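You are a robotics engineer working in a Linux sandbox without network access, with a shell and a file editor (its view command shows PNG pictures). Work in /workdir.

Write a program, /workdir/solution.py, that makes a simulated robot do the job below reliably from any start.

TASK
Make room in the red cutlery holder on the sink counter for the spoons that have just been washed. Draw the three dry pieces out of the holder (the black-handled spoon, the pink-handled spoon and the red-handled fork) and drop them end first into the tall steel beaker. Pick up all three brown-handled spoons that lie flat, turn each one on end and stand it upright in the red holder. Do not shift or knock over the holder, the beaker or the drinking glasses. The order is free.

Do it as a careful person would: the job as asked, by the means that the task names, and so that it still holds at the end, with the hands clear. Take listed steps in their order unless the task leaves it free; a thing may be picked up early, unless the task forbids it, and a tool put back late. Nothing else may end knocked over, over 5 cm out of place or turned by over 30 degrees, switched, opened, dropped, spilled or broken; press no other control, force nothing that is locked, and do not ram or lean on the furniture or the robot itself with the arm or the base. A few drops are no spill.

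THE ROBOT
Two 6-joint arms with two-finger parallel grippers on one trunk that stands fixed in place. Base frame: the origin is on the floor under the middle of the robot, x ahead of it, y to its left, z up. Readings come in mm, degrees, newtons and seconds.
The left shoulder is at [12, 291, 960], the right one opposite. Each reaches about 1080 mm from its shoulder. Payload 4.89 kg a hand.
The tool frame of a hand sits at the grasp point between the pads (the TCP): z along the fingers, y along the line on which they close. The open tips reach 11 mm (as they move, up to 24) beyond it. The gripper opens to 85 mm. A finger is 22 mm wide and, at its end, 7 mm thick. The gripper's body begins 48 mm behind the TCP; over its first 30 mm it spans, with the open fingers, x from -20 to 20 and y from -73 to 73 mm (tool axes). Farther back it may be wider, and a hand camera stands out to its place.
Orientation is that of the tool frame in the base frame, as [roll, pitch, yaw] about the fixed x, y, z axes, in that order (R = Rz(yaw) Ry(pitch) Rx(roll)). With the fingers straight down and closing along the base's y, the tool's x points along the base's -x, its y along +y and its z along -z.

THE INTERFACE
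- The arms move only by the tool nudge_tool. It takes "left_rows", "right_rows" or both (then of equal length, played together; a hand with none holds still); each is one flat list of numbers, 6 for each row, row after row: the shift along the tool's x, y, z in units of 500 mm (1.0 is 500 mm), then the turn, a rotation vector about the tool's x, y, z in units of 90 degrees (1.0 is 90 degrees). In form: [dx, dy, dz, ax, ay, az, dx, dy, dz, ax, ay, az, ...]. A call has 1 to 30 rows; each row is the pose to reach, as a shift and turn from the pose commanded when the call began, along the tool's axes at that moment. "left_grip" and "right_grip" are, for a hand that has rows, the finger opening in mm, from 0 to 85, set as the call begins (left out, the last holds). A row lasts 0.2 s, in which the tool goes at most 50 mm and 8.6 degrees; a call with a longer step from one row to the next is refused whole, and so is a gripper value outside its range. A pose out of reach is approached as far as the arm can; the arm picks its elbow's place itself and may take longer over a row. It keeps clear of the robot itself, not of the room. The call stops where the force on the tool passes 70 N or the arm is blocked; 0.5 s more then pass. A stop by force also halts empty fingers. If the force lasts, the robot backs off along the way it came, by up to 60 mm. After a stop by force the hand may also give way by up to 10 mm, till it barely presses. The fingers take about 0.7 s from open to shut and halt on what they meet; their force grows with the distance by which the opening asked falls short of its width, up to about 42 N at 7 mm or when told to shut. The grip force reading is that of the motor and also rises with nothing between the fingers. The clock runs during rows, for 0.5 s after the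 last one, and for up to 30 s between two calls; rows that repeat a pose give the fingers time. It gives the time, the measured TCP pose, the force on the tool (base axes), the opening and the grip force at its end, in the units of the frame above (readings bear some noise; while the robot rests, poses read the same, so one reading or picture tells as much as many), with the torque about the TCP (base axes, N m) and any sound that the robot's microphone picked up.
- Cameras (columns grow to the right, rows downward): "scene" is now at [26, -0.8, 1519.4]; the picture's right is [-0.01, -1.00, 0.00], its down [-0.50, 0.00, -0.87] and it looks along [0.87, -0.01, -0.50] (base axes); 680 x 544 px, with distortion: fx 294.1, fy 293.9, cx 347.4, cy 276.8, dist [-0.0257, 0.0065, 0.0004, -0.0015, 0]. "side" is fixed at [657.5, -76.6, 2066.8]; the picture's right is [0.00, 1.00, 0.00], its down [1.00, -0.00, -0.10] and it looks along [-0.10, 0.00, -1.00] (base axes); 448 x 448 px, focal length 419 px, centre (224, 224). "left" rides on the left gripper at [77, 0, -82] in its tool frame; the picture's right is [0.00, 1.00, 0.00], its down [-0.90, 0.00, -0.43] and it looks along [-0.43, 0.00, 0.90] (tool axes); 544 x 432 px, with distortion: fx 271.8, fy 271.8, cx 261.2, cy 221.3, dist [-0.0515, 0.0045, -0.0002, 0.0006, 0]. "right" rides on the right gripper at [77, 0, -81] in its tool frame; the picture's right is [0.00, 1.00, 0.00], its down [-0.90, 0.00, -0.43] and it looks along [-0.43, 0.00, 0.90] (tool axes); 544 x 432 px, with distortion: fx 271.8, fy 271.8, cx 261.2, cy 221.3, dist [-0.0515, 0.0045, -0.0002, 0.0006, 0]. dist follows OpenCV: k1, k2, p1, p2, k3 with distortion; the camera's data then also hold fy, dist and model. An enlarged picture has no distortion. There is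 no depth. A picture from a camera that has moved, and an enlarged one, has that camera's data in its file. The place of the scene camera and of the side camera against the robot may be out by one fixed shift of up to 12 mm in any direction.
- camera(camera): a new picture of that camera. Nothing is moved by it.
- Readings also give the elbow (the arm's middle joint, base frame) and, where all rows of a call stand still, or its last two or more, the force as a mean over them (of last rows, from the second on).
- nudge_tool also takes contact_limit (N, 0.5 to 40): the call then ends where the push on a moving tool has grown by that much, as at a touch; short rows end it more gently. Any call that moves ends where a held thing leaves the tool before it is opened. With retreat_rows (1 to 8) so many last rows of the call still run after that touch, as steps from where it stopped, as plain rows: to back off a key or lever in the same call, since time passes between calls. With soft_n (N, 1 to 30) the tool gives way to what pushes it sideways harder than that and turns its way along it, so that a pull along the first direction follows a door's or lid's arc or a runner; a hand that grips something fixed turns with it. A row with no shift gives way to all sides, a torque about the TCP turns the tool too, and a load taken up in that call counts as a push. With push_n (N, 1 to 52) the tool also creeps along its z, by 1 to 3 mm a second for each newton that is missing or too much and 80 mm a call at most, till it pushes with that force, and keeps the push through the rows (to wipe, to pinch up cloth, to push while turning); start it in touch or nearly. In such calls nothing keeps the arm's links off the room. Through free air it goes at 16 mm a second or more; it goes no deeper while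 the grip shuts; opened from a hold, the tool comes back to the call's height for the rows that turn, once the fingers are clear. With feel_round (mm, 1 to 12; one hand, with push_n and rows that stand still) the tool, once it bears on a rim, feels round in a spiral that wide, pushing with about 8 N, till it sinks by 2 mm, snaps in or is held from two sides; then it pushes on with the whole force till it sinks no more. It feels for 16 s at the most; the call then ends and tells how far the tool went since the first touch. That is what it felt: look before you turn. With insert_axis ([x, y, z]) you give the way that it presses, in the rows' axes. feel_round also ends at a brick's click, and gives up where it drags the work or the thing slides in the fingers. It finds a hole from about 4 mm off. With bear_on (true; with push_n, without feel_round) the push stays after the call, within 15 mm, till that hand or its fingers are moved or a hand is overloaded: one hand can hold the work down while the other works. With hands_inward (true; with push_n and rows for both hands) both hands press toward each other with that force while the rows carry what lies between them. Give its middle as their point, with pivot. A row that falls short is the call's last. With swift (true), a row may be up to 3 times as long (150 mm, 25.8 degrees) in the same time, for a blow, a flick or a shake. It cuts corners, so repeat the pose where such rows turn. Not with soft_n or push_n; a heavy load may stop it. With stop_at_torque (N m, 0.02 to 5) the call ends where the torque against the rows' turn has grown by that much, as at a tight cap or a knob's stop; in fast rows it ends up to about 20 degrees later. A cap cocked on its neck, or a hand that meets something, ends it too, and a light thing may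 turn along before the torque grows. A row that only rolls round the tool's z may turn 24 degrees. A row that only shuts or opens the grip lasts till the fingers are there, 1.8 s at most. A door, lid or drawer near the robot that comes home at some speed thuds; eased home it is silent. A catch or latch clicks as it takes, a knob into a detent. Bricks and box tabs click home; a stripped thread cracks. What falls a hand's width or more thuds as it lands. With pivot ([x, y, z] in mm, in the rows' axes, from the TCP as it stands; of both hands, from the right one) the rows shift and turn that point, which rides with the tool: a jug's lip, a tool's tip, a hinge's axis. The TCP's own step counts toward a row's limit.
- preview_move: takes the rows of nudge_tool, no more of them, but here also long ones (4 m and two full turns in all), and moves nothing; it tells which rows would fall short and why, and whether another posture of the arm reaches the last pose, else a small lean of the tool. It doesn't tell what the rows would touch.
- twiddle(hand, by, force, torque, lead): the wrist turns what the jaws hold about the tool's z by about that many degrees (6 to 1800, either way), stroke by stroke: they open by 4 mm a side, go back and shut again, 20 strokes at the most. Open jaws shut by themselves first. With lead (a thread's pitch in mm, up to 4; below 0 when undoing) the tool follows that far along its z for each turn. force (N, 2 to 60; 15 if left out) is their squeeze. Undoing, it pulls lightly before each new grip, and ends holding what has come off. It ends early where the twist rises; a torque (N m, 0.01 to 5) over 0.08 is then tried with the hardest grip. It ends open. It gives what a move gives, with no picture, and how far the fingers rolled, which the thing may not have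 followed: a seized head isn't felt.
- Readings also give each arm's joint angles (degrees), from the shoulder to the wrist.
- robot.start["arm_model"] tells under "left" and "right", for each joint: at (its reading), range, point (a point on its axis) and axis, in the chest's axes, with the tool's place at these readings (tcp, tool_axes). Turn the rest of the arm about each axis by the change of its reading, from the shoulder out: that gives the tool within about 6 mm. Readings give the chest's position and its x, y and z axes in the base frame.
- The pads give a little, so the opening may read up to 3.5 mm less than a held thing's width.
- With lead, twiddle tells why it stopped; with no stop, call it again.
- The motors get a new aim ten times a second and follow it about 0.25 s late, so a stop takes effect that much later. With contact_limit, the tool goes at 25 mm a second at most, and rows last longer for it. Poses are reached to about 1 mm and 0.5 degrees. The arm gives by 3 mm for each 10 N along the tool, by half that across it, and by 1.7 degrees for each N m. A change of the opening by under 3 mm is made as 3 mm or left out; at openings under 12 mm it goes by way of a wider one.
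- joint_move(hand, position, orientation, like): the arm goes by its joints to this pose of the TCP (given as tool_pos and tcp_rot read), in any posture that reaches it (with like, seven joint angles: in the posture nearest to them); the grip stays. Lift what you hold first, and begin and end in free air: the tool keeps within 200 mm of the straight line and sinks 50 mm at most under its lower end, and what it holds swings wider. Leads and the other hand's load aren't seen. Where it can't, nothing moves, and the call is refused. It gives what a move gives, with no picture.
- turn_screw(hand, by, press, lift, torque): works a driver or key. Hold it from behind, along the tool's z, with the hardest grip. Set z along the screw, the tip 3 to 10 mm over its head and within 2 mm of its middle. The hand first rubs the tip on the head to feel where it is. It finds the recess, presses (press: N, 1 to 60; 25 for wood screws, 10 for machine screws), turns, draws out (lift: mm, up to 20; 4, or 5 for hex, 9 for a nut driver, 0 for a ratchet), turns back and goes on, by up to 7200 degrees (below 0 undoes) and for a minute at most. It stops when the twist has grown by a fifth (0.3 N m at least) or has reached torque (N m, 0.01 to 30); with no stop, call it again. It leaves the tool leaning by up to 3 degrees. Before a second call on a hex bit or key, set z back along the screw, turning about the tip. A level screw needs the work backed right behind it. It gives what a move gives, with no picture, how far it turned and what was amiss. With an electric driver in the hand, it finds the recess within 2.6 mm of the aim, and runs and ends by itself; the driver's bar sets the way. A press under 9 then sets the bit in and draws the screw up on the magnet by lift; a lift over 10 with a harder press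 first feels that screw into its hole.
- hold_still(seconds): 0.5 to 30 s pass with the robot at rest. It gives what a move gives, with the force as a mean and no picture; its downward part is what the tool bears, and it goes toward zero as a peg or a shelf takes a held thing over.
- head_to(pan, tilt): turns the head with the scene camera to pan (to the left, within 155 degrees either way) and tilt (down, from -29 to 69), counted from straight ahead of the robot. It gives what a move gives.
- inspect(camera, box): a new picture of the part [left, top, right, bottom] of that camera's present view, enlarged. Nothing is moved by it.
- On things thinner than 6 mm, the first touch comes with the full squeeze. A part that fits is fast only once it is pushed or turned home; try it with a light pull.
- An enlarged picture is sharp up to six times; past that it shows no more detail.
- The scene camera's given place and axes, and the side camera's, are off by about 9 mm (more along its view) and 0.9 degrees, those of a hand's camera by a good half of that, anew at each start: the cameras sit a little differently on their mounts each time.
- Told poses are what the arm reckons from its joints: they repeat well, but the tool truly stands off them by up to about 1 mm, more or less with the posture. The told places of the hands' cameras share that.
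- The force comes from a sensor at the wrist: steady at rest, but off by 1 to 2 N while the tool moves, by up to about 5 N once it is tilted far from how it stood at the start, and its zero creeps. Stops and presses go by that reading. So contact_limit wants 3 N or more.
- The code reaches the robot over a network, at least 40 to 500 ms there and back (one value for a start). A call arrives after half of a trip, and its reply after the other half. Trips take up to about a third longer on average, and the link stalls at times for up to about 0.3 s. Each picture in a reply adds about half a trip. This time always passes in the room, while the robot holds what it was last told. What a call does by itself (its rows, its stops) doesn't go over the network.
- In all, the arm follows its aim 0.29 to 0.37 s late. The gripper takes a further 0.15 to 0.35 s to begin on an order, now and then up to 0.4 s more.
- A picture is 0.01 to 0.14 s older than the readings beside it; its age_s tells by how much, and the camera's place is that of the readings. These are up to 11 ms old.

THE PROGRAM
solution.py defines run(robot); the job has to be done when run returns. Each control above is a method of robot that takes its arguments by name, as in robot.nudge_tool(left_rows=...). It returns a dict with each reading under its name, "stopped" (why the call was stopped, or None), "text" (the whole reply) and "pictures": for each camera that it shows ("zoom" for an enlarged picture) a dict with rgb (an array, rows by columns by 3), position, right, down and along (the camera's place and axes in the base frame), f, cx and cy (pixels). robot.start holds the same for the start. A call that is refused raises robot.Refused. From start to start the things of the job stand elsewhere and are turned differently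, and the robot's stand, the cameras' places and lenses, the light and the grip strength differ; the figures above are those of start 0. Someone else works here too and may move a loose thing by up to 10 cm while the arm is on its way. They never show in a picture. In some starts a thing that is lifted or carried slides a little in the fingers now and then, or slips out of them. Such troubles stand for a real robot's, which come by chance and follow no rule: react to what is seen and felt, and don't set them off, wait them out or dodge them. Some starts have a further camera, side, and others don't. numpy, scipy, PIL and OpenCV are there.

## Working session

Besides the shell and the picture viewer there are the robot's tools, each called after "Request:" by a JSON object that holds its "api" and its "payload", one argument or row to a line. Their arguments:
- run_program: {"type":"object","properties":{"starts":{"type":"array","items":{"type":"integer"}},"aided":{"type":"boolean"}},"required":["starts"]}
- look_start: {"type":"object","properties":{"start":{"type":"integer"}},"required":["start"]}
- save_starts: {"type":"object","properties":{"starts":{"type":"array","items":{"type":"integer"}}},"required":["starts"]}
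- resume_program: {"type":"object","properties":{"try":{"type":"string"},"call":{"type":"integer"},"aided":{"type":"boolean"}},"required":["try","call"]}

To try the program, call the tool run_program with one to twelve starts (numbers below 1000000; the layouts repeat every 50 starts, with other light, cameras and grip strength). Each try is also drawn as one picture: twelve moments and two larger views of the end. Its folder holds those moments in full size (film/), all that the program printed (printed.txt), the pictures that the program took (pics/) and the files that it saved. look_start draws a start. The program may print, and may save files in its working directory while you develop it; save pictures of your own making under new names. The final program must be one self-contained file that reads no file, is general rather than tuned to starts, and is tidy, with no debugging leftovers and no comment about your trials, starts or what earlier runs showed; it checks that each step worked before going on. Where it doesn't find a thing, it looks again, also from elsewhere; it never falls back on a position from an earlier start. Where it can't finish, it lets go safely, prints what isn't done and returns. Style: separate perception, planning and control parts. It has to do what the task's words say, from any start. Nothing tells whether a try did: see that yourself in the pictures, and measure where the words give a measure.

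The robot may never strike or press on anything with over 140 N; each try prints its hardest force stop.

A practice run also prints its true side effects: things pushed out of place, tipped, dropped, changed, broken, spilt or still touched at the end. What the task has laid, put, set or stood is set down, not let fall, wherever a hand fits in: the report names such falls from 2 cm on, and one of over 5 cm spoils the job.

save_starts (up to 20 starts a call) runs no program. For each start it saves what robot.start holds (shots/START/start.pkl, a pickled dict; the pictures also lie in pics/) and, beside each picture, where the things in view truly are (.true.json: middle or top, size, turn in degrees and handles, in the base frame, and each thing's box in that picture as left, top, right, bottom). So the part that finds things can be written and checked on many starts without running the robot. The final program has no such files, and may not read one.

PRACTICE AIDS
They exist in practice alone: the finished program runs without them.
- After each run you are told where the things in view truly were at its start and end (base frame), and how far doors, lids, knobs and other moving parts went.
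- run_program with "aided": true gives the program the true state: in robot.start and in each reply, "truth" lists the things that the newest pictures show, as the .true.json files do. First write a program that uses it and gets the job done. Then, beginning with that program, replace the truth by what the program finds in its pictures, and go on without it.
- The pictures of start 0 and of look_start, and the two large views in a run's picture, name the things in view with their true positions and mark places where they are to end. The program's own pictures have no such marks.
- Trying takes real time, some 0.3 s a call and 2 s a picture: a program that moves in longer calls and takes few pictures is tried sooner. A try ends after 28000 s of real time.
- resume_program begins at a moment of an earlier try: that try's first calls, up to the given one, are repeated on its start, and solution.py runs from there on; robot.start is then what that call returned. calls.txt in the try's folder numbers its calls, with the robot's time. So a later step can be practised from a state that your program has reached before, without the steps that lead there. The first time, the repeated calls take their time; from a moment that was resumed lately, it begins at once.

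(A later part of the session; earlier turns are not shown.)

```bash
cd /workdir && cat src/d_ctrl.py
```

```text
# ==================================================================================================
# Control
# ==================================================================================================

MOST_STEPS = 70
MOST_TRIES = 10                                 # at one step
MOST_DELIVERY_TRIES = 3                         # before the piece is laid down and gripped anew
HEAD_TURNS = ((0, 43), (12, 52), (-12, 35))     # pan and tilt
HOLDER_VIEW_SETS = (((32, 12), (50, -8)),       # elevation and bearing
                    ((45, -35), (30, -5), (52, 10)),
                    ((35, 70), (30, 40), (50, 35)))
CALIBRATION_POSES = np.array([                  # of the left hand; those of the right one are mirrored
    (450, -20, 1185, 180, 0, -10), (520, -30, 1185, 180, 0, 25), (520, 270, 1260, 180, 0, 25),
    (550, 20, 1190, 105, 0, 25), (520, 40, 1230, 25, 0, 52)], float)


class Setback(Exception):
    """A step did not work out; the job goes on from a fresh look."""


class Slip(Setback):
    """The held piece left the fingers."""

    def __init__(self, piece):
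        super().__init__(f"a {piece.kind} slipped out of the fingers")
        self.piece = piece


def block(middle, half):
    """The corners of a box."""
    return middle + np.array(list(itertools.product((-1, 1), repeat=3))) * half


def enlarge(robot, camera, view, points):
    """An enlarged picture of the part of a camera's view that holds the points."""
    pixels = view.project(points)
    share = np.clip((np.ptp(pixels, axis=0) / view.size).max(), 0.2, 1.0)
    size = np.floor(share * view.size)
    low = np.clip((pixels.min(0) + pixels.max(0) - size) / 2, 0, view.size - size)
    box = [int(value) for value in (*low, *(low + size))]
    return robot.inspect(camera=camera, box=box)["pictures"]["zoom"]


class Hand:
    """One arm with its gripper and camera."""

    def __init__(self, robot, name, scene):
        self.robot, self.name = robot, name
        self.side = 1 if name == "left" else -1
        self.arm = Arm(robot.start["arm_model"][name], robot.start["chest position"], self.side, scene)
        self.readings = robot.start
        self.mount = None               # correction of the camera's pose
        self.counter = COUNTER_HEIGHT   # as this camera sees it
        self.load = None                # the held piece, in the tool frame
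        self.load_width = 0.0

    @property
    def pose(self):
        turn = Rotation.from_euler("xyz", self.readings[self.name + "_tcp_rot"], degrees=True)
        return hand_pose(self.readings[self.name + "_tool_pos"], turn.as_matrix())

    @property
    def opening(self):
        return min(self.readings[self.name + "_opening"], WIDE_OPEN)

    @property
    def fingers(self):
        return finger_spheres(self.opening, self.load)

    @property
    def viewing_fingers(self):
        """The fingers as they are for a picture: wide open, unless they hold something."""
        return self.fingers if self.load else finger_spheres(WIDE_OPEN)

    def send(self, rows, opening=None, **options):
        options[self.name + "_rows"] = [float(value) for value in np.ravel(rows)]
        if opening is not None and not self.load:
            options[self.name + "_grip"] = float(opening)
        self.readings = self.robot.nudge_tool(**options)
        if self.load and self.opening < 0.4 * self.load_width:
            piece, self.load = self.load.out_of_tool(self.pose), None
            raise Slip(piece)

    def play(self, poses, **options):
        """Go through the poses in one call. True unless the call was stopped."""
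        start = self.pose
        axes = tool_axes(start)
        turns = Rotation.from_matrix(axes.T @ tool_axes(poses)).as_rotvec(degrees=True)
        self.send(np.hstack([(poses[:, :3] - start[:3]) @ axes / 500, turns / 90]), **options)
        return self.readings["stopped"] is None

    def follow(self, corners, step, turn, **options):
        poses = np.vstack([between(a, b, step, turn)[1:] for a, b in zip(corners, corners[1:])])
        for part in np.array_split(poses, math.ceil(len(poses) / 22)):
            if not self.play(part, **options):
                raise Setback(f"the {self.name} arm was stopped: {self.readings['stopped']}")
            if effort(self.pose, nearest_turn(part[-1], self.pose)) > 12:
                raise Setback(f"the {self.name} arm fell short of its goal")

    def move(self, goal, step=30.0):
        """Go straight to a pose nearby."""
        self.follow([self.pose, nearest_turn(goal, self.pose)], step, 5.0)

    def feel(self, goal, step):
        """Go straight towards a pose until something is touched. True if it was."""
        poses = between(self.pose, nearest_turn(goal, self.pose), step, 2.0)[1:]
        return not all(self.play(part, contact_limit=4.0)
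                       for part in np.array_split(poses, math.ceil(len(poses) / 30)))

    def settle(self, goal, tolerance):
        """Feel the way down to where a touch is due at `goal`; tell how much higher it came."""
        touched = self.feel(shifted(goal, 14 * UP), 5.0)
        if not touched and not self.feel(shifted(goal, -18 * UP), 2.0):
            raise Setback("nothing was felt where the hand should have come to rest")
        height = self.pose[2] - goal[2]
        if height > tolerance:
            raise Setback(f"something was in the way {height:.0f} mm above the goal")
        return height

    def travel(self, goals, opening=None):
        """Go round all obstacles to the first of the goals that there is a way to."""
        fingers = self.fingers
        if opening is not None and not self.load:
            fingers = np.vstack([fingers, finger_spheres(opening)])
        for goal in goals[:5]:
            corners = self.arm.route(self.pose, goal, fingers)
            if corners:
                self.follow(corners, 34.0 if self.load else 42.0, 7.0, opening=opening)
                return
        raise Setback(f"the {self.name} arm has no free way")

    def back_off(self):
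        """Rise straight out of whatever the hand is in."""
        rise = way_up(self.arm, self.pose, np.vstack([self.fingers, self.viewing_fingers]))
        if rise:
            self.move(shifted(self.pose, rise * UP), 15)

    def rest(self):
        goal = rest_pose(self.side)
        if effort(self.pose, nearest_turn(goal, self.pose)) > 20:
            self.travel([goal], WIDE_OPEN)

    def set_opening(self, opening):
        self.send(np.zeros(6), opening)

    def take(self, piece, grip):
        """Close on the piece and make sure that it is between the pads."""
        self.set_opening(0)
        width = self.opening
        if abs(width - grip.width) > 4:
            self.set_opening(grip.opening)
            raise Setback(f"the fingers closed to {width:.0f} mm instead of {grip.width:.0f} mm")
        self.load, self.load_width = as_gripped(piece, self.pose), width

    def let_go(self):
        self.load = None
        self.set_opening(self.load_width + 10)

    def picture(self):
        return self.robot.camera(camera=self.name)["pictures"][self.name]

    def close_up(self, points):
        axes = tool_axes(self.pose)
        lens = dict(self.robot.start["pictures"][self.name], right=axes[:, 1],
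                    along=axes @ SIGHT_IN_TOOL, down=np.cross(axes @ SIGHT_IN_TOOL, axes[:, 1]),
                    position=self.pose[:3] + axes @ CAMERA_IN_TOOL)
        return enlarge(self.robot, self.name, View(lens), points)

    def look(self, points=None):
        """A view from the hand's camera, enlarged to the given points if there are any."""
        view = View(self.picture() if points is None else self.close_up(points), self.mount)
        view.hide_fingers(self.pose, self.opening)
        return view

    def view_load(self):
        """See how the held piece really sits in the fingers."""
        pose = self.pose
        piece = self.load.out_of_tool(pose)
        view = self.look(np.vstack([block(piece.point(end), 22) for end in (-110, 75)]))
        if abs(self.load.axes[1, 1]) > 0.6:
            pivot = pose[:3] + tool_axes(pose) @ PINCH_POINT
            self.load = find_held(view, piece, pivot).into_tool(pose)
        return view


class Lookout:
    """Moves the cameras about and keeps the scene up to date."""

    def __init__(self, robot, scene, hands):
        self.robot, self.scene, self.hands = robot, scene, hands
        self.head_turns = itertools.cycle(HEAD_TURNS)
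        self.calibration_shifts = itertools.cycle([(0, 0, 0), (20, 30, -20), (-25, 10, 15)])

    def use(self, hand):
        """Make a hand ready for work, with the other one out of its way."""
        for other in self.hands:
            if other is not hand:
                other.rest()
        if hand.mount is None:
            self.calibrate(hand)
        self.scene.counter = hand.counter

    def calibrate(self, hand):
        shift, pictures = next(self.calibration_shifts), []
        for pose in CALIBRATION_POSES:
            pose = shifted(pose, shift) * (1, hand.side, 1, hand.side, 1, 1)
            hand.travel([pose, shifted(pose, (-50, 0, 40))], WIDE_OPEN)
            pictures.append(hand.picture())
        fit = calibrate(pictures, self.scene.origin - (150, 100))
        if fit is None:
            raise Setback(f"the pictures of the {hand.name} hand do not agree")
        hand.mount, hand.counter = fit

    def head_views(self):
        """The whole counter as the head's camera sees it, with the arms out of the way."""
        for hand in self.hands:
            hand.rest()
        pan, tilt = next(self.head_turns)
        self.robot.head_to(pan=pan, tilt=tilt)
        whole = View(self.robot.camera(camera="scene")["pictures"]["scene"])
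        middle = np.append(np.mean(WORK_AREA, axis=0), COUNTER_HEIGHT)
        parts = [block(middle + (0, y, 0), (260, 290, 0)) for y in (-350, 350, 0)]
        return [whole] + [View(enlarge(self.robot, "scene", whole, part)) for part in parts]

    def survey(self):
        """Find all things roughly with the head's camera, then the containers exactly."""
        scene, views = self.scene, self.head_views()
        vantages = itertools.chain(views[:1], (View(hand.picture()) for hand in self.hands))
        scene.holder = next(filter(None, (sight_holder(view, scene.counter) for view in vantages)), None)
        if scene.holder is None:
            raise Setback("the holder is not to be seen")
        scene.origin = scene.holder.rim[:2]
        scene.beaker = find_beaker(views, WORK_AREA, scene.counter)
        scene.tray = find_tray(views, WORK_AREA, scene.counter)
        scene.lying = self.suspects(views, 0.3)
        hand = self.nearer_hand(scene.holder.rim if scene.beaker is None else scene.beaker)
        self.use(hand)
        scene.tray = self.locate(hand, find_tray, scene.tray, "tray")
        self.view_beaker(hand)
        self.view_holder(hand, 50, -8)
        scene.origin = scene.holder.rim[:2]

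    def nearer_hand(self, point):
        return max(self.hands, key=lambda hand: hand.side * point[1])

    def suspects(self, views, least_score):
        """What may be lying pieces in the head's views."""
        area = self.scene.origin + WORKTOP + np.array([[-70], [70]])
        return find_lying(views, area, self.scene.counter, self.lying_kinds(), least_score)[:3]

    def lying_kinds(self):
        return {"spoon", *(self.scene.dry if self.scene.holder_emptied else ())}

    def look_down(self, hand, spot):
        """A view from over the spot, or None if the hand can't get there."""
        poses = overhead_views(hand.arm, spot, hand.pose, hand.load, hand.viewing_fingers)
        if not poses:
            return None
        hand.travel(poses, WIDE_OPEN)
        return hand.look()

    def locate(self, hand, find, last_seen, name):
        """Look for a container from above: where it was last seen, then all over the counter."""
        scene = self.scene
        spots = scene.spots(280, BEAKER_HEIGHT)
        if last_seen is not None:
            lead = np.append(last_seen[:2], spots[0][2])
            spots = sorted([lead, *spots], key=lambda spot: np.linalg.norm(spot - lead))
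        for spot in spots:
            view = self.look_down(hand, spot)
            found = find([view], around(spot, 250), scene.counter) if view else None
            if found is not None:
                return found
        raise Setback(f"the {name} is not to be seen")

    def view_beaker(self, hand):
        for _ in range(3):
            last_seen = self.scene.beaker
            self.scene.beaker = self.locate(hand, find_beaker, last_seen, "beaker")
            if last_seen is not None and np.linalg.norm(self.scene.beaker - last_seen) < 50:
                return

    def view_holder(self, hand, elevation, bearing):
        """A close view into the holder."""
        scene = self.scene
        for _ in range(3):
            rim = scene.holder.rim
            hand.travel(holder_views(hand.arm, elevation, bearing, hand.pose, hand.viewing_fingers),
                        WIDE_OPEN)
            view = hand.look(block(rim, (60, 95, 25)))
            holder = find_holder([view], around(rim, 200), scene.counter)
            scene.holder = holder or self.locate(hand, find_holder, rim, "holder")
            if np.linalg.norm(scene.holder.rim - rim) < 15:
                return view
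        raise Setback("the holder is not seen twice in the same place")

    def view_counter(self, hand, spot):
        """The pieces that lie around the spot, the nearest first."""
        scene, view = self.scene, self.look_down(hand, spot)
        if view is None:
            scene.lying = [piece for piece in scene.lying if np.linalg.norm(piece.centre - spot) > 30]
            return []
        found = find_lying([view], around(spot, 260), scene.counter, self.lying_kinds(), 0.52)
        for piece in found:
            piece.washed &= all(other.washed for other in scene.lying if other.resembles(piece))
        unseen = [piece for piece in scene.lying
                  if np.linalg.norm(piece.centre - spot) > 30
                  and not view.shows(piece.point(np.linspace(-110, 110, 9))).all()
                  and not any(piece.resembles(other) for other in found)]
        scene.lying = found + unseen
        return sorted(found, key=lambda piece: np.linalg.norm(piece.centre - spot))

    def view_lying(self, hand, piece):
        """The piece as it lies now, seen from straight above, or None."""
        for _ in range(3):
            spot = piece.centre
            piece = next(iter(self.view_counter(hand, spot)), None)
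            if piece is None or np.linalg.norm(piece.centre - spot) < 45:
                break
        return piece

    def search_counter(self, thorough):
        """Look for more lying pieces. True if there are any."""
        scene = self.scene
        spots = [piece.centre for piece in self.suspects(self.head_views(), 0.3 if thorough else 0.52)]
        if thorough:
            spots += sorted(scene.spots(220, HALF_THICKNESS), key=lambda spot: spot[1])
        for spot in spots:
            hand = self.nearer_hand(spot)
            self.use(hand)
            if self.view_counter(hand, spot):
                return True
        return False

    def check_container(self, hand):
        """Make sure that the container for the held piece is still around it."""
        scene, views = self.scene, [hand.look()]
        if hand.load.washed:
            expected = scene.holder.rim
            holder = find_holder(views, around(expected, 200), scene.counter)
            seen = holder.rim if holder else None
        else:
            expected = scene.beaker
            seen = find_beaker(views, around(expected, 200), scene.counter)
        if seen is not None and np.linalg.norm(seen - expected) > 25:
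            raise Setback("the container is no longer where it was seen")


class Job:
    """The steps of the job and their order."""

    def __init__(self, robot):
        self.robot = robot
        self.scene = Scene()
        self.hands = [Hand(robot, name, self.scene) for name in ("right", "left")]
        self.lookout = Lookout(robot, self.scene, self.hands)
        self.hand = self.hands[0]   # the one at work
        self.surveyed = False
        self.finished = False
        self.tries = 0              # setbacks since a piece last came into or left the hand
        self.blank_looks = 0        # looks into the holder, one after another, that showed nothing

    def use(self, hand):
        self.lookout.use(hand)
        self.hand = hand

    def choose(self, options, skip, what):
        """The best option, or after setbacks one of the next best."""
        options = list(itertools.islice(options, skip + 1))
        if not options:
            raise Setback(f"there is no room to {what}")
        return options[skip % len(options)]

    def draw(self):
        """Draw a dry piece out of the holder."""
        self.use(self.lookout.nearer_hand(self.scene.beaker))
        scene, hand = self.scene, self.hand
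        angles = HOLDER_VIEW_SETS[(self.blank_looks + self.tries // 2) % len(HOLDER_VIEW_SETS)]
        views = [self.lookout.view_holder(hand, *pair) for pair in angles]
        pieces = find_standing(views, scene.holder, scene.dry, 0.72 - 0.04 * self.blank_looks)
        if not pieces:
            self.blank_looks += 1
            scene.holder_emptied = self.blank_looks == len(HOLDER_VIEW_SETS)
            return
        piece, grip = self.choose(drawing_plans(hand.arm, pieces), self.tries // 2,
                                  "grip a piece in the holder")
        hand.set_opening(grip.opening)
        hand.travel([grip.before])
        if hand.feel(grip.at, 4.0) and hand.pose[2] > grip.at[2] + 4:
            hand.move(grip.before)
            raise Setback("a finger met something on its way to a piece in the holder")
        hand.take(piece, grip)
        self.blank_looks = 0
        hand.follow([hand.pose, shifted(hand.pose, 12 * UP), nearest_turn(grip.after, hand.pose)], 15, 3)

    def pick(self):
        """Pick up a piece that lies on the counter."""
        scene = self.scene
        hands = {hand.arm: hand for hand in (self.hand, *self.hands)}
        arm, piece = next_to_pick(list(hands), scene.lying)
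        hand = hands[arm]
        self.use(hand)
        piece = self.lookout.view_lying(hand, piece)
        if piece is None:
            raise Setback("a piece is not where it was seen")
        others = [other for other in scene.lying if other is not piece]
        grip = upending_grip(arm, piece, others) if self.tries % 4 < 3 else None
        grip = grip or shifting_grip(arm, piece, others)
        if grip is None:
            raise Setback(f"the {hand.name} hand has no room to take a lying {piece.kind}")
        hand.set_opening(grip.opening)
        hand.travel([grip.before])
        height = hand.settle(grip.at, 9)
        lengthening = finger_reach(grip.width) - finger_reach(grip.opening)
        hand.move(shifted(grip.at, (height + lengthening + 0.2) * UP))
        level = scene.counter + height + HALF_THICKNESS
        hand.take(replace(piece, centre=np.append(piece.centre[:2], level)), grip)
        scene.lying = others
        hand.move(grip.after, 15)

    def lay_down(self):
        """Lay the held piece where it is easy to take by its head."""
        hand, scene = self.hand, self.scene
        plan = laying_plan(hand.arm, hand.load, hand.pose, scene.lying)
        if plan is None:
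            raise Setback(f"there is no room to lay the {hand.load.kind} down")
        pose, piece = plan
        above = shifted(pose, HOVER * UP)
        hand.travel([above])
        hand.settle(pose, 20)
        hand.let_go()
        scene.lying.append(piece)
        hand.move(above)

    def deliver(self):
        """Stand the held piece in its container."""
        hand, scene = self.hand, self.scene
        doubtful = hand.load.kind == "spoon" and "spoon" in scene.dry and scene.holder_emptied
        if hand.load.washed or doubtful:
            self.lookout.view_holder(hand, 42, 0)
        view = hand.view_load()
        if doubtful:
            hand.load.washed = has_brown_handle(view, hand.load.out_of_tool(hand.pose))
        if not hand.load.washed:
            self.lookout.view_beaker(hand)
        above, _ = self.choose(insertions(hand.arm, hand.load), self.tries, "put the piece in")
        hand.travel([above])
        hand.view_load()
        above, down = self.choose(insertions(hand.arm, hand.load), self.tries, "put the piece in")
        hand.travel([above])
        piece = hand.load.out_of_tool(down)
        hand.settle(down, 18)
        self.lookout.check_container(hand)
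        hand.let_go()
        scene.note_delivered(piece)
        hand.move(withdrawn(hand.pose), 20)

    def step(self):
        scene, hand = self.scene, self.hand
        if not self.surveyed:
            self.lookout.survey()
            self.surveyed, self.tries = True, 0
        elif hand.load and self.tries < MOST_DELIVERY_TRIES and any(insertions(hand.arm, hand.load)):
            self.deliver()
        elif hand.load:
            self.lay_down()
        elif scene.dry and not scene.holder_emptied:
            self.draw()
        elif scene.lying:
            self.pick()
        else:
            self.finished = not self.lookout.search_counter(thorough=bool(scene.undone()))

    def attempt(self, action):
        """Do something; after a setback, say so. True if it worked."""
        try:
            action()
        except (Setback, self.robot.Refused) as setback:
            print(f"Setback: {setback}")
            self.tries += 1
            if isinstance(setback, Slip):
                self.scene.note_fallen(setback.piece)
            return False
        return True

    def run(self):
        for hand in self.hands:
            self.attempt(lambda hand=hand: hand.move(rest_pose(hand.side), 42))
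        for _ in range(MOST_STEPS):
            was_empty = self.hand.load is None
            if not self.attempt(self.step) and self.surveyed:
                self.attempt(self.hand.back_off)
            if was_empty != (self.hand.load is None):
                self.tries = 0
            if self.finished or self.tries > MOST_TRIES:
                break
        if self.hand.load:
            self.attempt(self.lay_down)
        for hand in self.hands:
            self.attempt(hand.rest)
        undone = self.scene.undone()
        print("Not done: " + "; ".join(undone) if undone else "Done.")


def run(robot):
    Job(robot).run()
```

```bash
cd /workdir && cat src/c_plan.py
```

```text
# ==================================================================================================
# Planning
# ==================================================================================================

PAD_HALF_WIDTH = 11.0
PINCH_POINT = np.array([0.0, 0.0, 18.0])    # where a piece sits between the pads
ROUTE_MARGIN = 15.0                         # clearance on the way
CLOSE_MARGIN = 4.0                          # clearance of all but the fingers while they are at work
HOVER = 45.0                                # from where the fingers come down on a lying piece
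STANDING_HEIGHT = 191.0                     # that cutlery in a container reaches above the counter
CARRY_HEIGHT = 197.0                        # of a carried piece's foot above the counter
HAND_BODY = np.array([                      # spheres [x, y, z, radius] in the tool frame
    [78, 0, -88, 24], [81, 0, -105, 28], [50, 0, -118, 16], [-44, 0, -108, 26],
    [0, 0, -80, 28], [0, 48, -75, 27], [0, -48, -75, 27],
    [0, 0, -125, 42], [0, 0, -165, 42], [0, 0, -205, 44], [0, 0, -242, 48], [0, 0, -270, 48]], float)

# The sink counter, as pairs of corners measured from the foot of the holder.
FAR = 5000.0
WORKTOP = np.array([(-300.0, -570.0), (130.0, 500.0)])
FLAT_PARTS = np.array([((-280, -540), (110, 55)),           # tiles
                       ((-205, 125), (110, 470))])          # drainboard, inside its raised edge
FITTINGS = np.array([((120, -FAR, -FAR), (FAR, FAR, 70)),   # sponge dish
                     ((145, -FAR, -FAR), (FAR, FAR, 255)),  # bottle
                     ((230, -FAR, -FAR), (FAR, FAR, FAR)),  # wall
                     ((-100, 600, -FAR), (FAR, FAR, 450)),  # tap
                     ((-FAR, -FAR, -FAR), (FAR, -570, 230))])   # ledge


def finger_spheres(opening, load=None):
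    """Spheres around the fingers and around the piece they hold, in the tool frame."""
    tip = finger_reach(opening)
    spheres = [[0, side * (opening / 2 + out), tip - back, radius] for side in (-1, 1)
               for out, back, radius in ((2, 9, 13), (5, 26, 13), (12, 48, 18))]
    if load:
        spheres += [[*point, 10] for point in load.point(np.linspace(-85, 85, 10))]
    return np.array(spheres, float)


def box_distance(points, low, high):
    outside = np.maximum(np.subtract(low, points), np.subtract(points, high))
    return np.linalg.norm(np.maximum(outside, 0), axis=-1) + np.minimum(outside.max(-1), 0)


def column_distance(points, middle, radius, bottom, top):
    spread = np.linalg.norm(points[..., :2] - middle[:2], axis=-1)
    return box_distance(np.stack([spread, points[..., 2]], -1), (-radius, bottom), (radius, top))


def rest_pose(side):
    return np.array([350.0, side * 440.0, 1310.0, 180.0, 0.0, 0.0])


@dataclass
class Scene:
    """What is known of the counter and the things on it."""
    counter: float = COUNTER_HEIGHT
    origin: np.ndarray = None                   # where the holder was first found
    holder: Holder = None
    beaker: np.ndarray = None                   # the middle of its rim
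    tray: np.ndarray = None
    lying: list = field(default_factory=list)
    stood: list = field(default_factory=list)   # feet of the washed spoons, in the holder's frame
    dry: list = field(default_factory=lambda: list(DRY_PIECES))     # not yet in the beaker
    holder_emptied: bool = False                # no dry piece is left in it, although some are missing

    def note_delivered(self, piece):
        if piece.washed:
            self.stood.append(self.holder.local(piece.point(-HALF_LENGTH)))
        elif self.dry:
            self.dry.remove(piece.kind if piece.kind in self.dry else self.dry[0])

    def note_fallen(self, piece):
        """Work out where a piece went that slipped out of the fingers."""
        foot = piece.point(-HALF_LENGTH)
        in_holder = (np.abs(self.holder.local(foot)[:2]) < HOLDER_HALF - 10).all()
        in_beaker = np.linalg.norm((foot - self.beaker)[:2]) < BEAKER_RADII[0] - 10
        if in_holder if piece.washed else in_beaker:
            self.note_delivered(piece)
        elif not (in_holder or in_beaker):
            centre = np.append(piece.centre[:2], self.counter + HALF_THICKNESS)
            self.lying.append(replace(piece, centre=centre, axes=yaw_axes(yaw_of(piece.along))))

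    def undone(self):
        """What is left of the job, in words."""
        return ([f"a dry {kind} is not in the beaker" for kind in self.dry]
                + ["a washed spoon is not in the holder"] * (WASHED_SPOONS - len(self.stood)))

    def distance(self, points):
        """Distance from each point to the nearest obstacle."""
        local = points - (*self.origin, self.counter)
        overhang = (*(HOLDER_HALF + 3), STANDING_HEIGHT - HOLDER_HEIGHT)
        distances = [local[..., 2], *(box_distance(local, *box) for box in FITTINGS),
                     box_distance(self.holder.local(points), (*-HOLDER_HALF - 3, -FAR), overhang)]
        for middle, radius, height in ((self.beaker, BEAKER_RADII[1] + 6, STANDING_HEIGHT),
                                       (self.tray, TRAY_RADIUS, TRAY_HEIGHT),
                                       (self.tray, TRAY_RADIUS - 15, GLASS_HEIGHT)):
            if middle is not None:
                distances.append(column_distance(points, middle, radius, 0, self.counter + height))
        return np.min(distances, 0)

    def is_flat(self, points):
        local = points[:, :2] - self.origin
        return any(((low <= local) & (local <= high)).all() for low, high in FLAT_PARTS)

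    def overhang(self, point):
        """How far the point is from being well over the counter."""
        return max(self.origin[0] + WORKTOP[0, 0] + 60 - point[0], 0.0)

    def spots(self, step, height):
        """A grid of points over the worktop."""
        counts = np.ceil(np.ptp(WORKTOP, axis=0) / step).astype(int)
        shares = (np.array(list(np.ndindex(*counts))) + 0.5) / counts
        corner = self.origin + WORKTOP[0]
        return [np.append(corner + share * np.ptp(WORKTOP, axis=0), self.counter + height)
                for share in shares]


class Arm:
    """Reach, joint limits and collision-free routes of one arm, with its elbow up."""

    def __init__(self, model, chest, side, scene):
        base, shoulder, _, elbow, wrist, bend, flange = np.array(model["point"]) + chest
        hinge, bend_axis, tool_axis = np.array(model["axis"])[[1, 5, 6]]
        self.side, self.scene, self.base, self.ranges = side, scene, base, model["range"]
        self.upper = np.linalg.norm(np.cross(elbow - shoulder, hinge))
        self.fore = np.linalg.norm(np.cross(wrist - elbow, hinge))
        self.offset = (bend - base) @ hinge
        self.crank = abs((flange - bend) @ bend_axis)
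        self.tool = abs((np.add(model["tcp"], chest) - bend) @ tool_axis)

    def solve(self, poses):
        """Per pose: is it in reach, the arm's azimuth, the last joint, spheres around the links."""
        axes = tool_axes(poses)
        fingers = axes[:, :, 2]
        centre = poses[:, :3] - self.tool * fingers
        out = centre - self.base
        radius = np.maximum(np.linalg.norm(out[:, :2], axis=1), abs(self.offset) + 1)
        azimuth = np.degrees(np.arctan2(out[:, 1], out[:, 0]) - np.arcsin(self.offset / radius))
        radial, hinge = heading(azimuth), heading(azimuth + 90)
        crank = unit(np.cross(fingers, hinge))
        bend = centre - self.crank * crank
        wrist = bend - self.offset * hinge
        span = np.linalg.norm(wrist - self.base, axis=1)
        forward = ((wrist - self.base) * radial).sum(1)
        rise = np.arctan2(wrist[:, 2] - self.base[2], forward) + np.arccos(np.clip(
            (self.upper ** 2 + span ** 2 - self.fore ** 2) / (2 * self.upper * span), -1, 1))
        elbow = self.base + self.upper * (np.cos(rise)[:, None] * radial + np.sin(rise)[:, None] * UP)
        flexion = np.degrees(np.arccos(np.clip(
            (span ** 2 - self.upper ** 2 - self.fore ** 2) / (2 * self.upper * self.fore), -1, 1)))
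        nod = 90 + flexion + np.degrees(np.arctan2(crank[:, 2], (crank * radial).sum(1)) - rise)
        roll = np.degrees(np.arctan2((crank * axes[:, :, 1]).sum(1), -(crank * axes[:, :, 0]).sum(1)))
        fold = self.side * (fingers * hinge).sum(1)
        fine = ((flexion > 22) & (flexion < self.ranges[3][1] - 18) & (forward > 120)
                & (nod > self.ranges[4][0] + 5) & (nod < self.ranges[4][1] - 5)
                & (fold > -0.88) & (fold < 0.8) & (np.abs(roll) < self.ranges[6][1] - 3)
                & (centre[:, 0] > 200) & (self.side * azimuth > -55))
        links = [(elbow + share * (wrist - elbow), 46) for share in np.linspace(0.15, 1, 8)]
        links += [(elbow + share * self.offset * hinge, 68) for share in (0, 0.6, 1.1)]
        links += [(wrist + share * (bend - wrist), 48) for share in (-0.2, 0.5, 1)]
        links += [(bend + share * (centre - bend), 48) for share in (-0.25, 0.5)]
        spheres = np.stack([np.column_stack([at, np.full(len(at), size)]) for at, size in links], 1)
        return fine, azimuth, roll, spheres

    def clearance(self, poses, fingers=None):
        """Free space around the arm along a run of poses; -inf from where it can't follow them."""
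        fine, _, roll, links = self.solve(poses)
        fine[1:] &= np.abs(np.diff(roll)) < 90
        parts = HAND_BODY if fingers is None else np.vstack([HAND_BODY, fingers])
        points = np.hstack([links[..., :3], place(parts[:, :3], poses[:, :3], tool_axes(poses))])
        resting = rest_pose(-self.side)
        distance = np.minimum(self.scene.distance(points),
                              column_distance(points, resting, 170, resting[2] - 20, FAR))
        return np.where(fine, (distance - np.append(links[0, :, 3], parts[:, 3])).min(1), -np.inf)

    def can_pass(self, start, goal):
        """Whether the arm and the hand's body have room on a straight working move."""
        return self.clearance(between(start, nearest_turn(goal, start), 20, 5)).min() > CLOSE_MARGIN

    def can_wait(self, pose, fingers):
        return self.clearance(pose[None], fingers)[0] > ROUTE_MARGIN

    def unwound(self, pose):
        """The pose with its yaw counted from the wrist's stop, which faces away from the shoulder."""
        azimuth = self.solve(pose[None])[1][0]
        return np.array([*pose[:3], azimuth + (pose[3] - azimuth) % 360, *pose[4:]])

    def route(self, start, goal, fingers):
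        """Corner poses of the shortest free way through a small roadmap, or None."""
        start, goal = self.unwound(start), self.unwound(goal)
        front = self.scene.origin[0] - 220
        spots = [start[:2], goal[:2], *((front, self.side * y) for y in (0, 160, 320))]
        heights = [start[2], goal[2], *(self.scene.counter + np.array([150, 270, 380, 440]))]
        turns = [start[3:], goal[3:], (start[3], 0, 0), (goal[3], 0, 0)]
        vias = [self.unwound(np.array([*spot, height, *turn]))
                for spot, height, turn in itertools.product(spots, heights, turns)]
        nodes = [start, goal] + [via for via in vias if self.can_wait(via, fingers)]
        room = [min(ROUTE_MARGIN, self.clearance(node[None], fingers)[0] - 2) for node in nodes]
        if room[1] < -ROUTE_MARGIN:
            return None
        queue, reached = [(0.0, 0.0, (0,))], set()
        while queue:
            _, cost, path = heapq.heappop(queue)
            here = path[-1]
            if here in reached:
                continue
            if len(path) > 1:
                way = between(nodes[path[-2]], nodes[here], 15, 4)
                needed = max(min(room[here], room[path[-2]]), -ROUTE_MARGIN)
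                if self.clearance(way, fingers)[1:].min() < needed:
                    continue
            if here == 1:
                return [nodes[k] for k in path]
            reached.add(here)
            for k in set(range(len(nodes))) - reached:
                total = cost + effort(nodes[here], nodes[k]) + 30
                heapq.heappush(queue, (total + effort(nodes[k], goal), total, path + (k,)))
        return None


def effort(start, goal):
    return float(np.linalg.norm((goal - start) * (1, 1, 1, 3, 3, 3)))


def nearest_turn(pose, reference):
    return np.concatenate([pose[:3], reference[3:] + wrap(pose[3:] - reference[3:])])


def between(start, goal, step, turn):
    """Evenly spaced poses from start to goal, both included."""
    change = goal - start
    count = max(np.linalg.norm(change[:3]) / step, np.linalg.norm(change[3:]) / turn, 1)
    return np.linspace(start, goal, math.ceil(count) + 1)


def pose_with(tool_point, point, turn):
    """The pose with the given angles that brings a point of the tool to a point of the room."""
    pose = np.array([0.0, 0.0, 0.0, *turn])
    return shifted(pose, point - tool_axes(pose) @ tool_point)


def cheapest_first(options):
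    return [option for _, option in sorted(options, key=lambda pair: pair[0])]


def way_up(arm, pose, fingers):
    """How far the hand has to rise for the arm to be clear of everything; zero if that is no help."""
    return next((rise for rise in range(0, 260, 20) if arm.can_wait(shifted(pose, rise * UP), fingers)), 0)


# --- Where to look from ---

def overhead_views(arm, target, current, load, fingers):
    """Poses from which the hand's camera looks down on a target, the handiest first."""
    options = []
    for yaw, pitch, distance in itertools.product(range(0, 360, 30), (25, 5, 45), (230, 290, 360)):
        aim = CAMERA_IN_TOOL + distance * SIGHT_IN_TOOL + (0.12 * distance, 0, 0)
        if load:
            aim[0] += 0.3 * distance
        pose = pose_with(aim, target, (yaw, 0, pitch))
        if arm.can_wait(pose, fingers):
            cost = effort(arm.unwound(current), arm.unwound(pose)) + 8 * distance + 20 * abs(pitch - 25)
            if load:
                cost += 10 * arm.scene.overhang(load.out_of_tool(pose).centre)
            options.append((cost, pose))
    return cheapest_first(options)


def holder_views(arm, elevation, bearing, current, fingers):
    """Poses from which the hand's camera looks into the holder from its front, the handiest first."""
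    holder, slope, options = arm.scene.holder, math.radians(elevation), []
    for distance, dip, skew in itertools.product((210, 260, 330), (18, 11, 25), range(-18, 19, 6)):
        eye = holder.rim + distance * (math.sin(slope) * UP
                                       - math.cos(slope) * heading(holder.yaw + bearing))
        pitch = 90 + CAMERA_SLANT - elevation - dip
        pose = pose_with(CAMERA_IN_TOOL, eye, (holder.yaw + bearing + skew, 0, pitch))
        if arm.can_wait(pose, fingers):
            travel = effort(arm.unwound(current), arm.unwound(pose))
            options.append((travel + 8 * distance + 10 * (abs(skew) + abs(dip - 18)), pose))
    return cheapest_first(options)


# --- How to take a piece ---

def hanging_pose(load, foot, yaw, lean=0.0):
    """The pose at which the held piece stands on `foot`, leaning away from the hand."""
    slant = math.degrees(math.atan2(-load.along[2], load.along[0]))
    return pose_with(load.point(-HALF_LENGTH), foot, (yaw, 0.0, 90 - slant - lean))


def as_gripped(piece, pose):
    """The piece in the tool frame, once the pads have centred it and turned it into line."""
    held = piece.into_tool(pose)
    along = unit(held.along * (1, 0, 1))
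    across = np.array([0.0, -1.0, 0.0])
    if abs(held.axes[1, 1]) < 0.6:
        across = np.cross(along, across)
    return replace(held, centre=held.centre * (1, 0, 1),
                   axes=np.column_stack([along, across, np.cross(along, across)]))


@dataclass
class Grip:
    """How to take a piece: the poses before, at and after closing, and the finger openings."""
    before: np.ndarray
    at: np.ndarray
    after: np.ndarray
    opening: float
    width: float


def standing_grip(arm, piece, closing, width, play):
    """A way to take a piece by the end that stands out of the holder and draw it out, or None."""
    holder = arm.scene.holder
    closing = closing * np.sign(closing @ heading(holder.yaw + 90))
    roll = np.clip(math.degrees(math.asin(closing[2])), -8, 8)
    level = holder.rim[2] + 1.5 + abs(math.sin(math.radians(roll))) * ((width + play) / 2 + 7)
    spot = piece.point((level - piece.centre[2]) / piece.along[2])
    compartment = np.sign(holder.local(piece.centre)[1]) * HOLDER_HALF[1] / 2
    way_out = holder.world((-5, compartment, CARRY_HEIGHT - HOLDER_HEIGHT))
    for skew, pitch in itertools.product((0, 7, -7, 14, -14, 21, 28), (52, 45, 59, 38, 66)):
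        yaw = yaw_of(closing) - 90 + arm.side * skew
        at = pose_with((-PAD_HALF_WIDTH, 0, finger_reach(width)), spot + 2 * heading(yaw),
                       (yaw, roll, pitch))
        before = shifted(at, 42 * UP - 22 * heading(yaw))
        if not arm.can_pass(before, at):
            continue
        for turn in (10, -10):
            after = hanging_pose(as_gripped(piece, at), way_out, yaw + arm.side * turn)
            if arm.can_pass(at, after):
                return Grip(before, at, after, width + play, width)
    return None


def drawing_plans(arm, pieces):
    """(piece, grip) for the standing pieces, beginning with the nearest: nothing leans on that."""
    holder = arm.scene.holder
    pieces = sorted(pieces, key=lambda piece: holder.local(piece.point(HEAD_MIDDLE - 20))[0])
    for handy, piece in itertools.product((True, False), pieces):
        faces_hand = abs(piece.axes[:, 1] @ heading(holder.yaw + 90)) > 0.6
        if faces_hand == handy:
            grip = standing_grip(arm, piece, piece.axes[:, 1], HEAD_WIDTH[piece.kind], 9)
        else:
            grip = standing_grip(arm, piece, piece.axes[:, 2], HEAD_THICKNESS, 20)
        if grip:
            yield piece, grip


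def spacing(points, pieces):
    """The least level distance from the points to the edge of any of the lying pieces."""
    stations = np.linspace(-88, 80, 22)
    half_widths = np.where(stations > 45, 18.0, 7.0)
    return min(((np.linalg.norm(points[:, None, :2] - piece.point(stations)[:, :2], axis=-1)
                 - half_widths).min() for piece in pieces), default=np.inf)


def lying_grip(arm, piece, others, station, width, turn, tilt):
    """The grip across a lying piece at a distance from its middle, or None if there is no room."""
    opening = width + 16
    spot = np.append(piece.point(station)[:2], arm.scene.counter)
    at = pose_with((np.sign(tilt) * PAD_HALF_WIDTH, 0, finger_reach(opening)), spot,
                   (yaw_of(piece.along) + turn, 0, -tilt))
    above = shifted(at, HOVER * UP)
    tips = spot + np.outer((-1, 1), piece.axes[:, 1]) * (opening / 2 + 4)
    if (arm.clearance(above[None], finger_spheres(opening))[0] > 3 and spacing(tips, others) > 4
            and arm.can_pass(above, at)):
        return Grip(above, at, above, opening, width)
    return None


def head_grip(arm, piece, others, slants=((32, 18), (24, 14))):
    """A grip on a lying piece's head, slanted so that the hand clears a container's rim later."""
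    grips = (lying_grip(arm, piece, others, HALF_LENGTH - depth, HEAD_WIDTH[piece.kind], 0, tilt)
             for tilt, depth in slants)
    return next(filter(None, grips), None)


def upending_grip(arm, piece, others):
    """A head grip with which this arm can stand the piece in its container, or None."""
    grip = head_grip(arm, piece, others)
    return grip if grip and any(insertions(arm, as_gripped(piece, grip.at))) else None


def shifting_grip(arm, piece, others):
    """Any grip by which this arm can lay an awkward piece down anew, or None."""
    stations = [(-16, HANDLE_WIDTH), (-48, HANDLE_WIDTH), (HEAD_MIDDLE, HEAD_WIDTH[piece.kind]),
                (-78, HANDLE_WIDTH)]
    grips = (lying_grip(arm, piece, others, station, width, turn, tilt) for tilt, (station, width), turn
             in itertools.product((0, -18, 18, -35, 32, -50), stations, (180, 0)))
    return next((grip for grip in itertools.islice(filter(None, grips), 3)
                 if laying_plan(arm, as_gripped(piece, grip.at), grip.after, others)), None)


def next_to_pick(arms, pieces):
    """The lying piece to take next and the arm for it. The first arm is the one at work."""
    for crossing, find_grip, arm in itertools.product((130, FAR), (upending_grip, shifting_grip), arms):
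        for piece in sorted(pieces, key=lambda p, side=arm.side: -side * p.centre[1]):
            others = [other for other in pieces if other is not piece]
            suited = piece.washed or arm.side * arm.scene.beaker[1] >= 0
            if suited and -arm.side * piece.centre[1] < crossing and find_grip(arm, piece, others):
                return arm, piece
    return max(arms, key=lambda arm: arm.side * pieces[0].centre[1]), pieces[0]


# --- How to put a piece down ---

def laying_plan(arm, load, current, others):
    """Where to lay the held piece so that its head can be gripped: (pose, piece there), or None."""
    scene, start = arm.scene, arm.unwound(current)
    here = np.append(load.out_of_tool(current).centre[:2], scene.counter + HALF_THICKNESS)
    pitch = math.degrees(math.atan(load.along[2] / load.along[0]))
    options = [(2 * np.linalg.norm(centre - here) + abs(turn), (centre, start[3] + turn))
               for centre in [here, *scene.spots(45, HALF_THICKNESS)] for turn in range(-180, 181, 30)]
    for centre, yaw in cheapest_first(options):
        laid = replace(load, centre=centre, axes=yaw_axes(yaw + 180.0 * (load.along[0] < 0)))
        spine = laid.point(np.linspace(-HALF_LENGTH, HALF_LENGTH, 12))
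        if not scene.is_flat(spine) or spacing(spine, others) < 30:
            continue
        pose = pose_with(load.centre, centre, (yaw, 0, pitch))
        above = shifted(pose, HOVER * UP)
        askew = (replace(laid, centre=centre + 12 * laid.along, axes=yaw_axes(skew) @ laid.axes)
                 for skew in (0.0, -8.0, 8.0))
        if (scene.distance(spine + 25 * UP).min() > 25 and abs(arm.unwound(pose)[3] - yaw) < 1
                and all(head_grip(arm, variant, others, [(32, 18)]) for variant in askew)
                and arm.can_wait(above, finger_spheres(40)) and arm.can_pass(above, pose)):
            return pose, laid
    return None


def holder_targets(arm):
    """For each spot in the holder, the best first, its ways in as (entry, foot, yaw, lean)."""
    holder, stood = arm.scene.holder, arm.scene.stood
    for side in sorted((arm.side, -arm.side), key=lambda s: sum(s * foot[1] > 0 for foot in stood)):
        count = sum(side * foot[1] > 0 for foot in stood)
        across, top = side * (47, 31)[count % 2], 26 - 14 * count
        entry = holder.world((-5, across, CARRY_HEIGHT - HOLDER_HEIGHT))
        ways = []
        for skew, lean in itertools.product((0, 8, 16, 24, -8, 32), (7, 10, 14)):
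            depth = max(top - 2 * HALF_LENGTH * math.sin(math.radians(lean)), -30)
            foot = holder.world((depth, across, HOLDER_FLOOR - HOLDER_HEIGHT))
            ways.append((entry, foot, holder.yaw + arm.side * skew, lean))
        yield ways


def beaker_targets(arm):
    """For each spot in the beaker, the best first, its ways in as (entry, foot, yaw, lean)."""
    rim, spots = arm.scene.beaker, [(-2, -12, 0), (-2, 12, 0), (-19, 0, 0)]
    count = len(DRY_PIECES) - len(arm.scene.dry)
    for spot in spots[count:] + spots[:count]:
        ways = []
        for lean, skew in itertools.product((8, 12), (30.0, 15, 45, 0, 60, 75, 90, -15, -30)):
            over = rim + yaw_axes(arm.side * skew) @ spot - BEAKER_HEIGHT * UP
            ways.append((over + CARRY_HEIGHT * UP, over + BEAKER_FLOOR * UP, arm.side * skew, lean))
        yield ways


def insertions(arm, load):
    """For each spot in its container, the poses above and down that stand the held piece there."""
    if load.along[0] < 0 or np.linalg.norm(load.point(-HALF_LENGTH) - PINCH_POINT) < 155:
        return
    for ways in holder_targets(arm) if load.washed else beaker_targets(arm):
        for entry, foot, yaw, lean in ways:
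            above, down = hanging_pose(load, entry, yaw), hanging_pose(load, foot, yaw, lean)
            if arm.can_pass(above, down) and arm.can_pass(down, withdrawn(down)):
                yield above, down
                break


def withdrawn(pose):
    """Where the open hand goes after letting go of a standing piece."""
    return shifted(pose, 55 * UP - 35 * heading(pose[3]))
```

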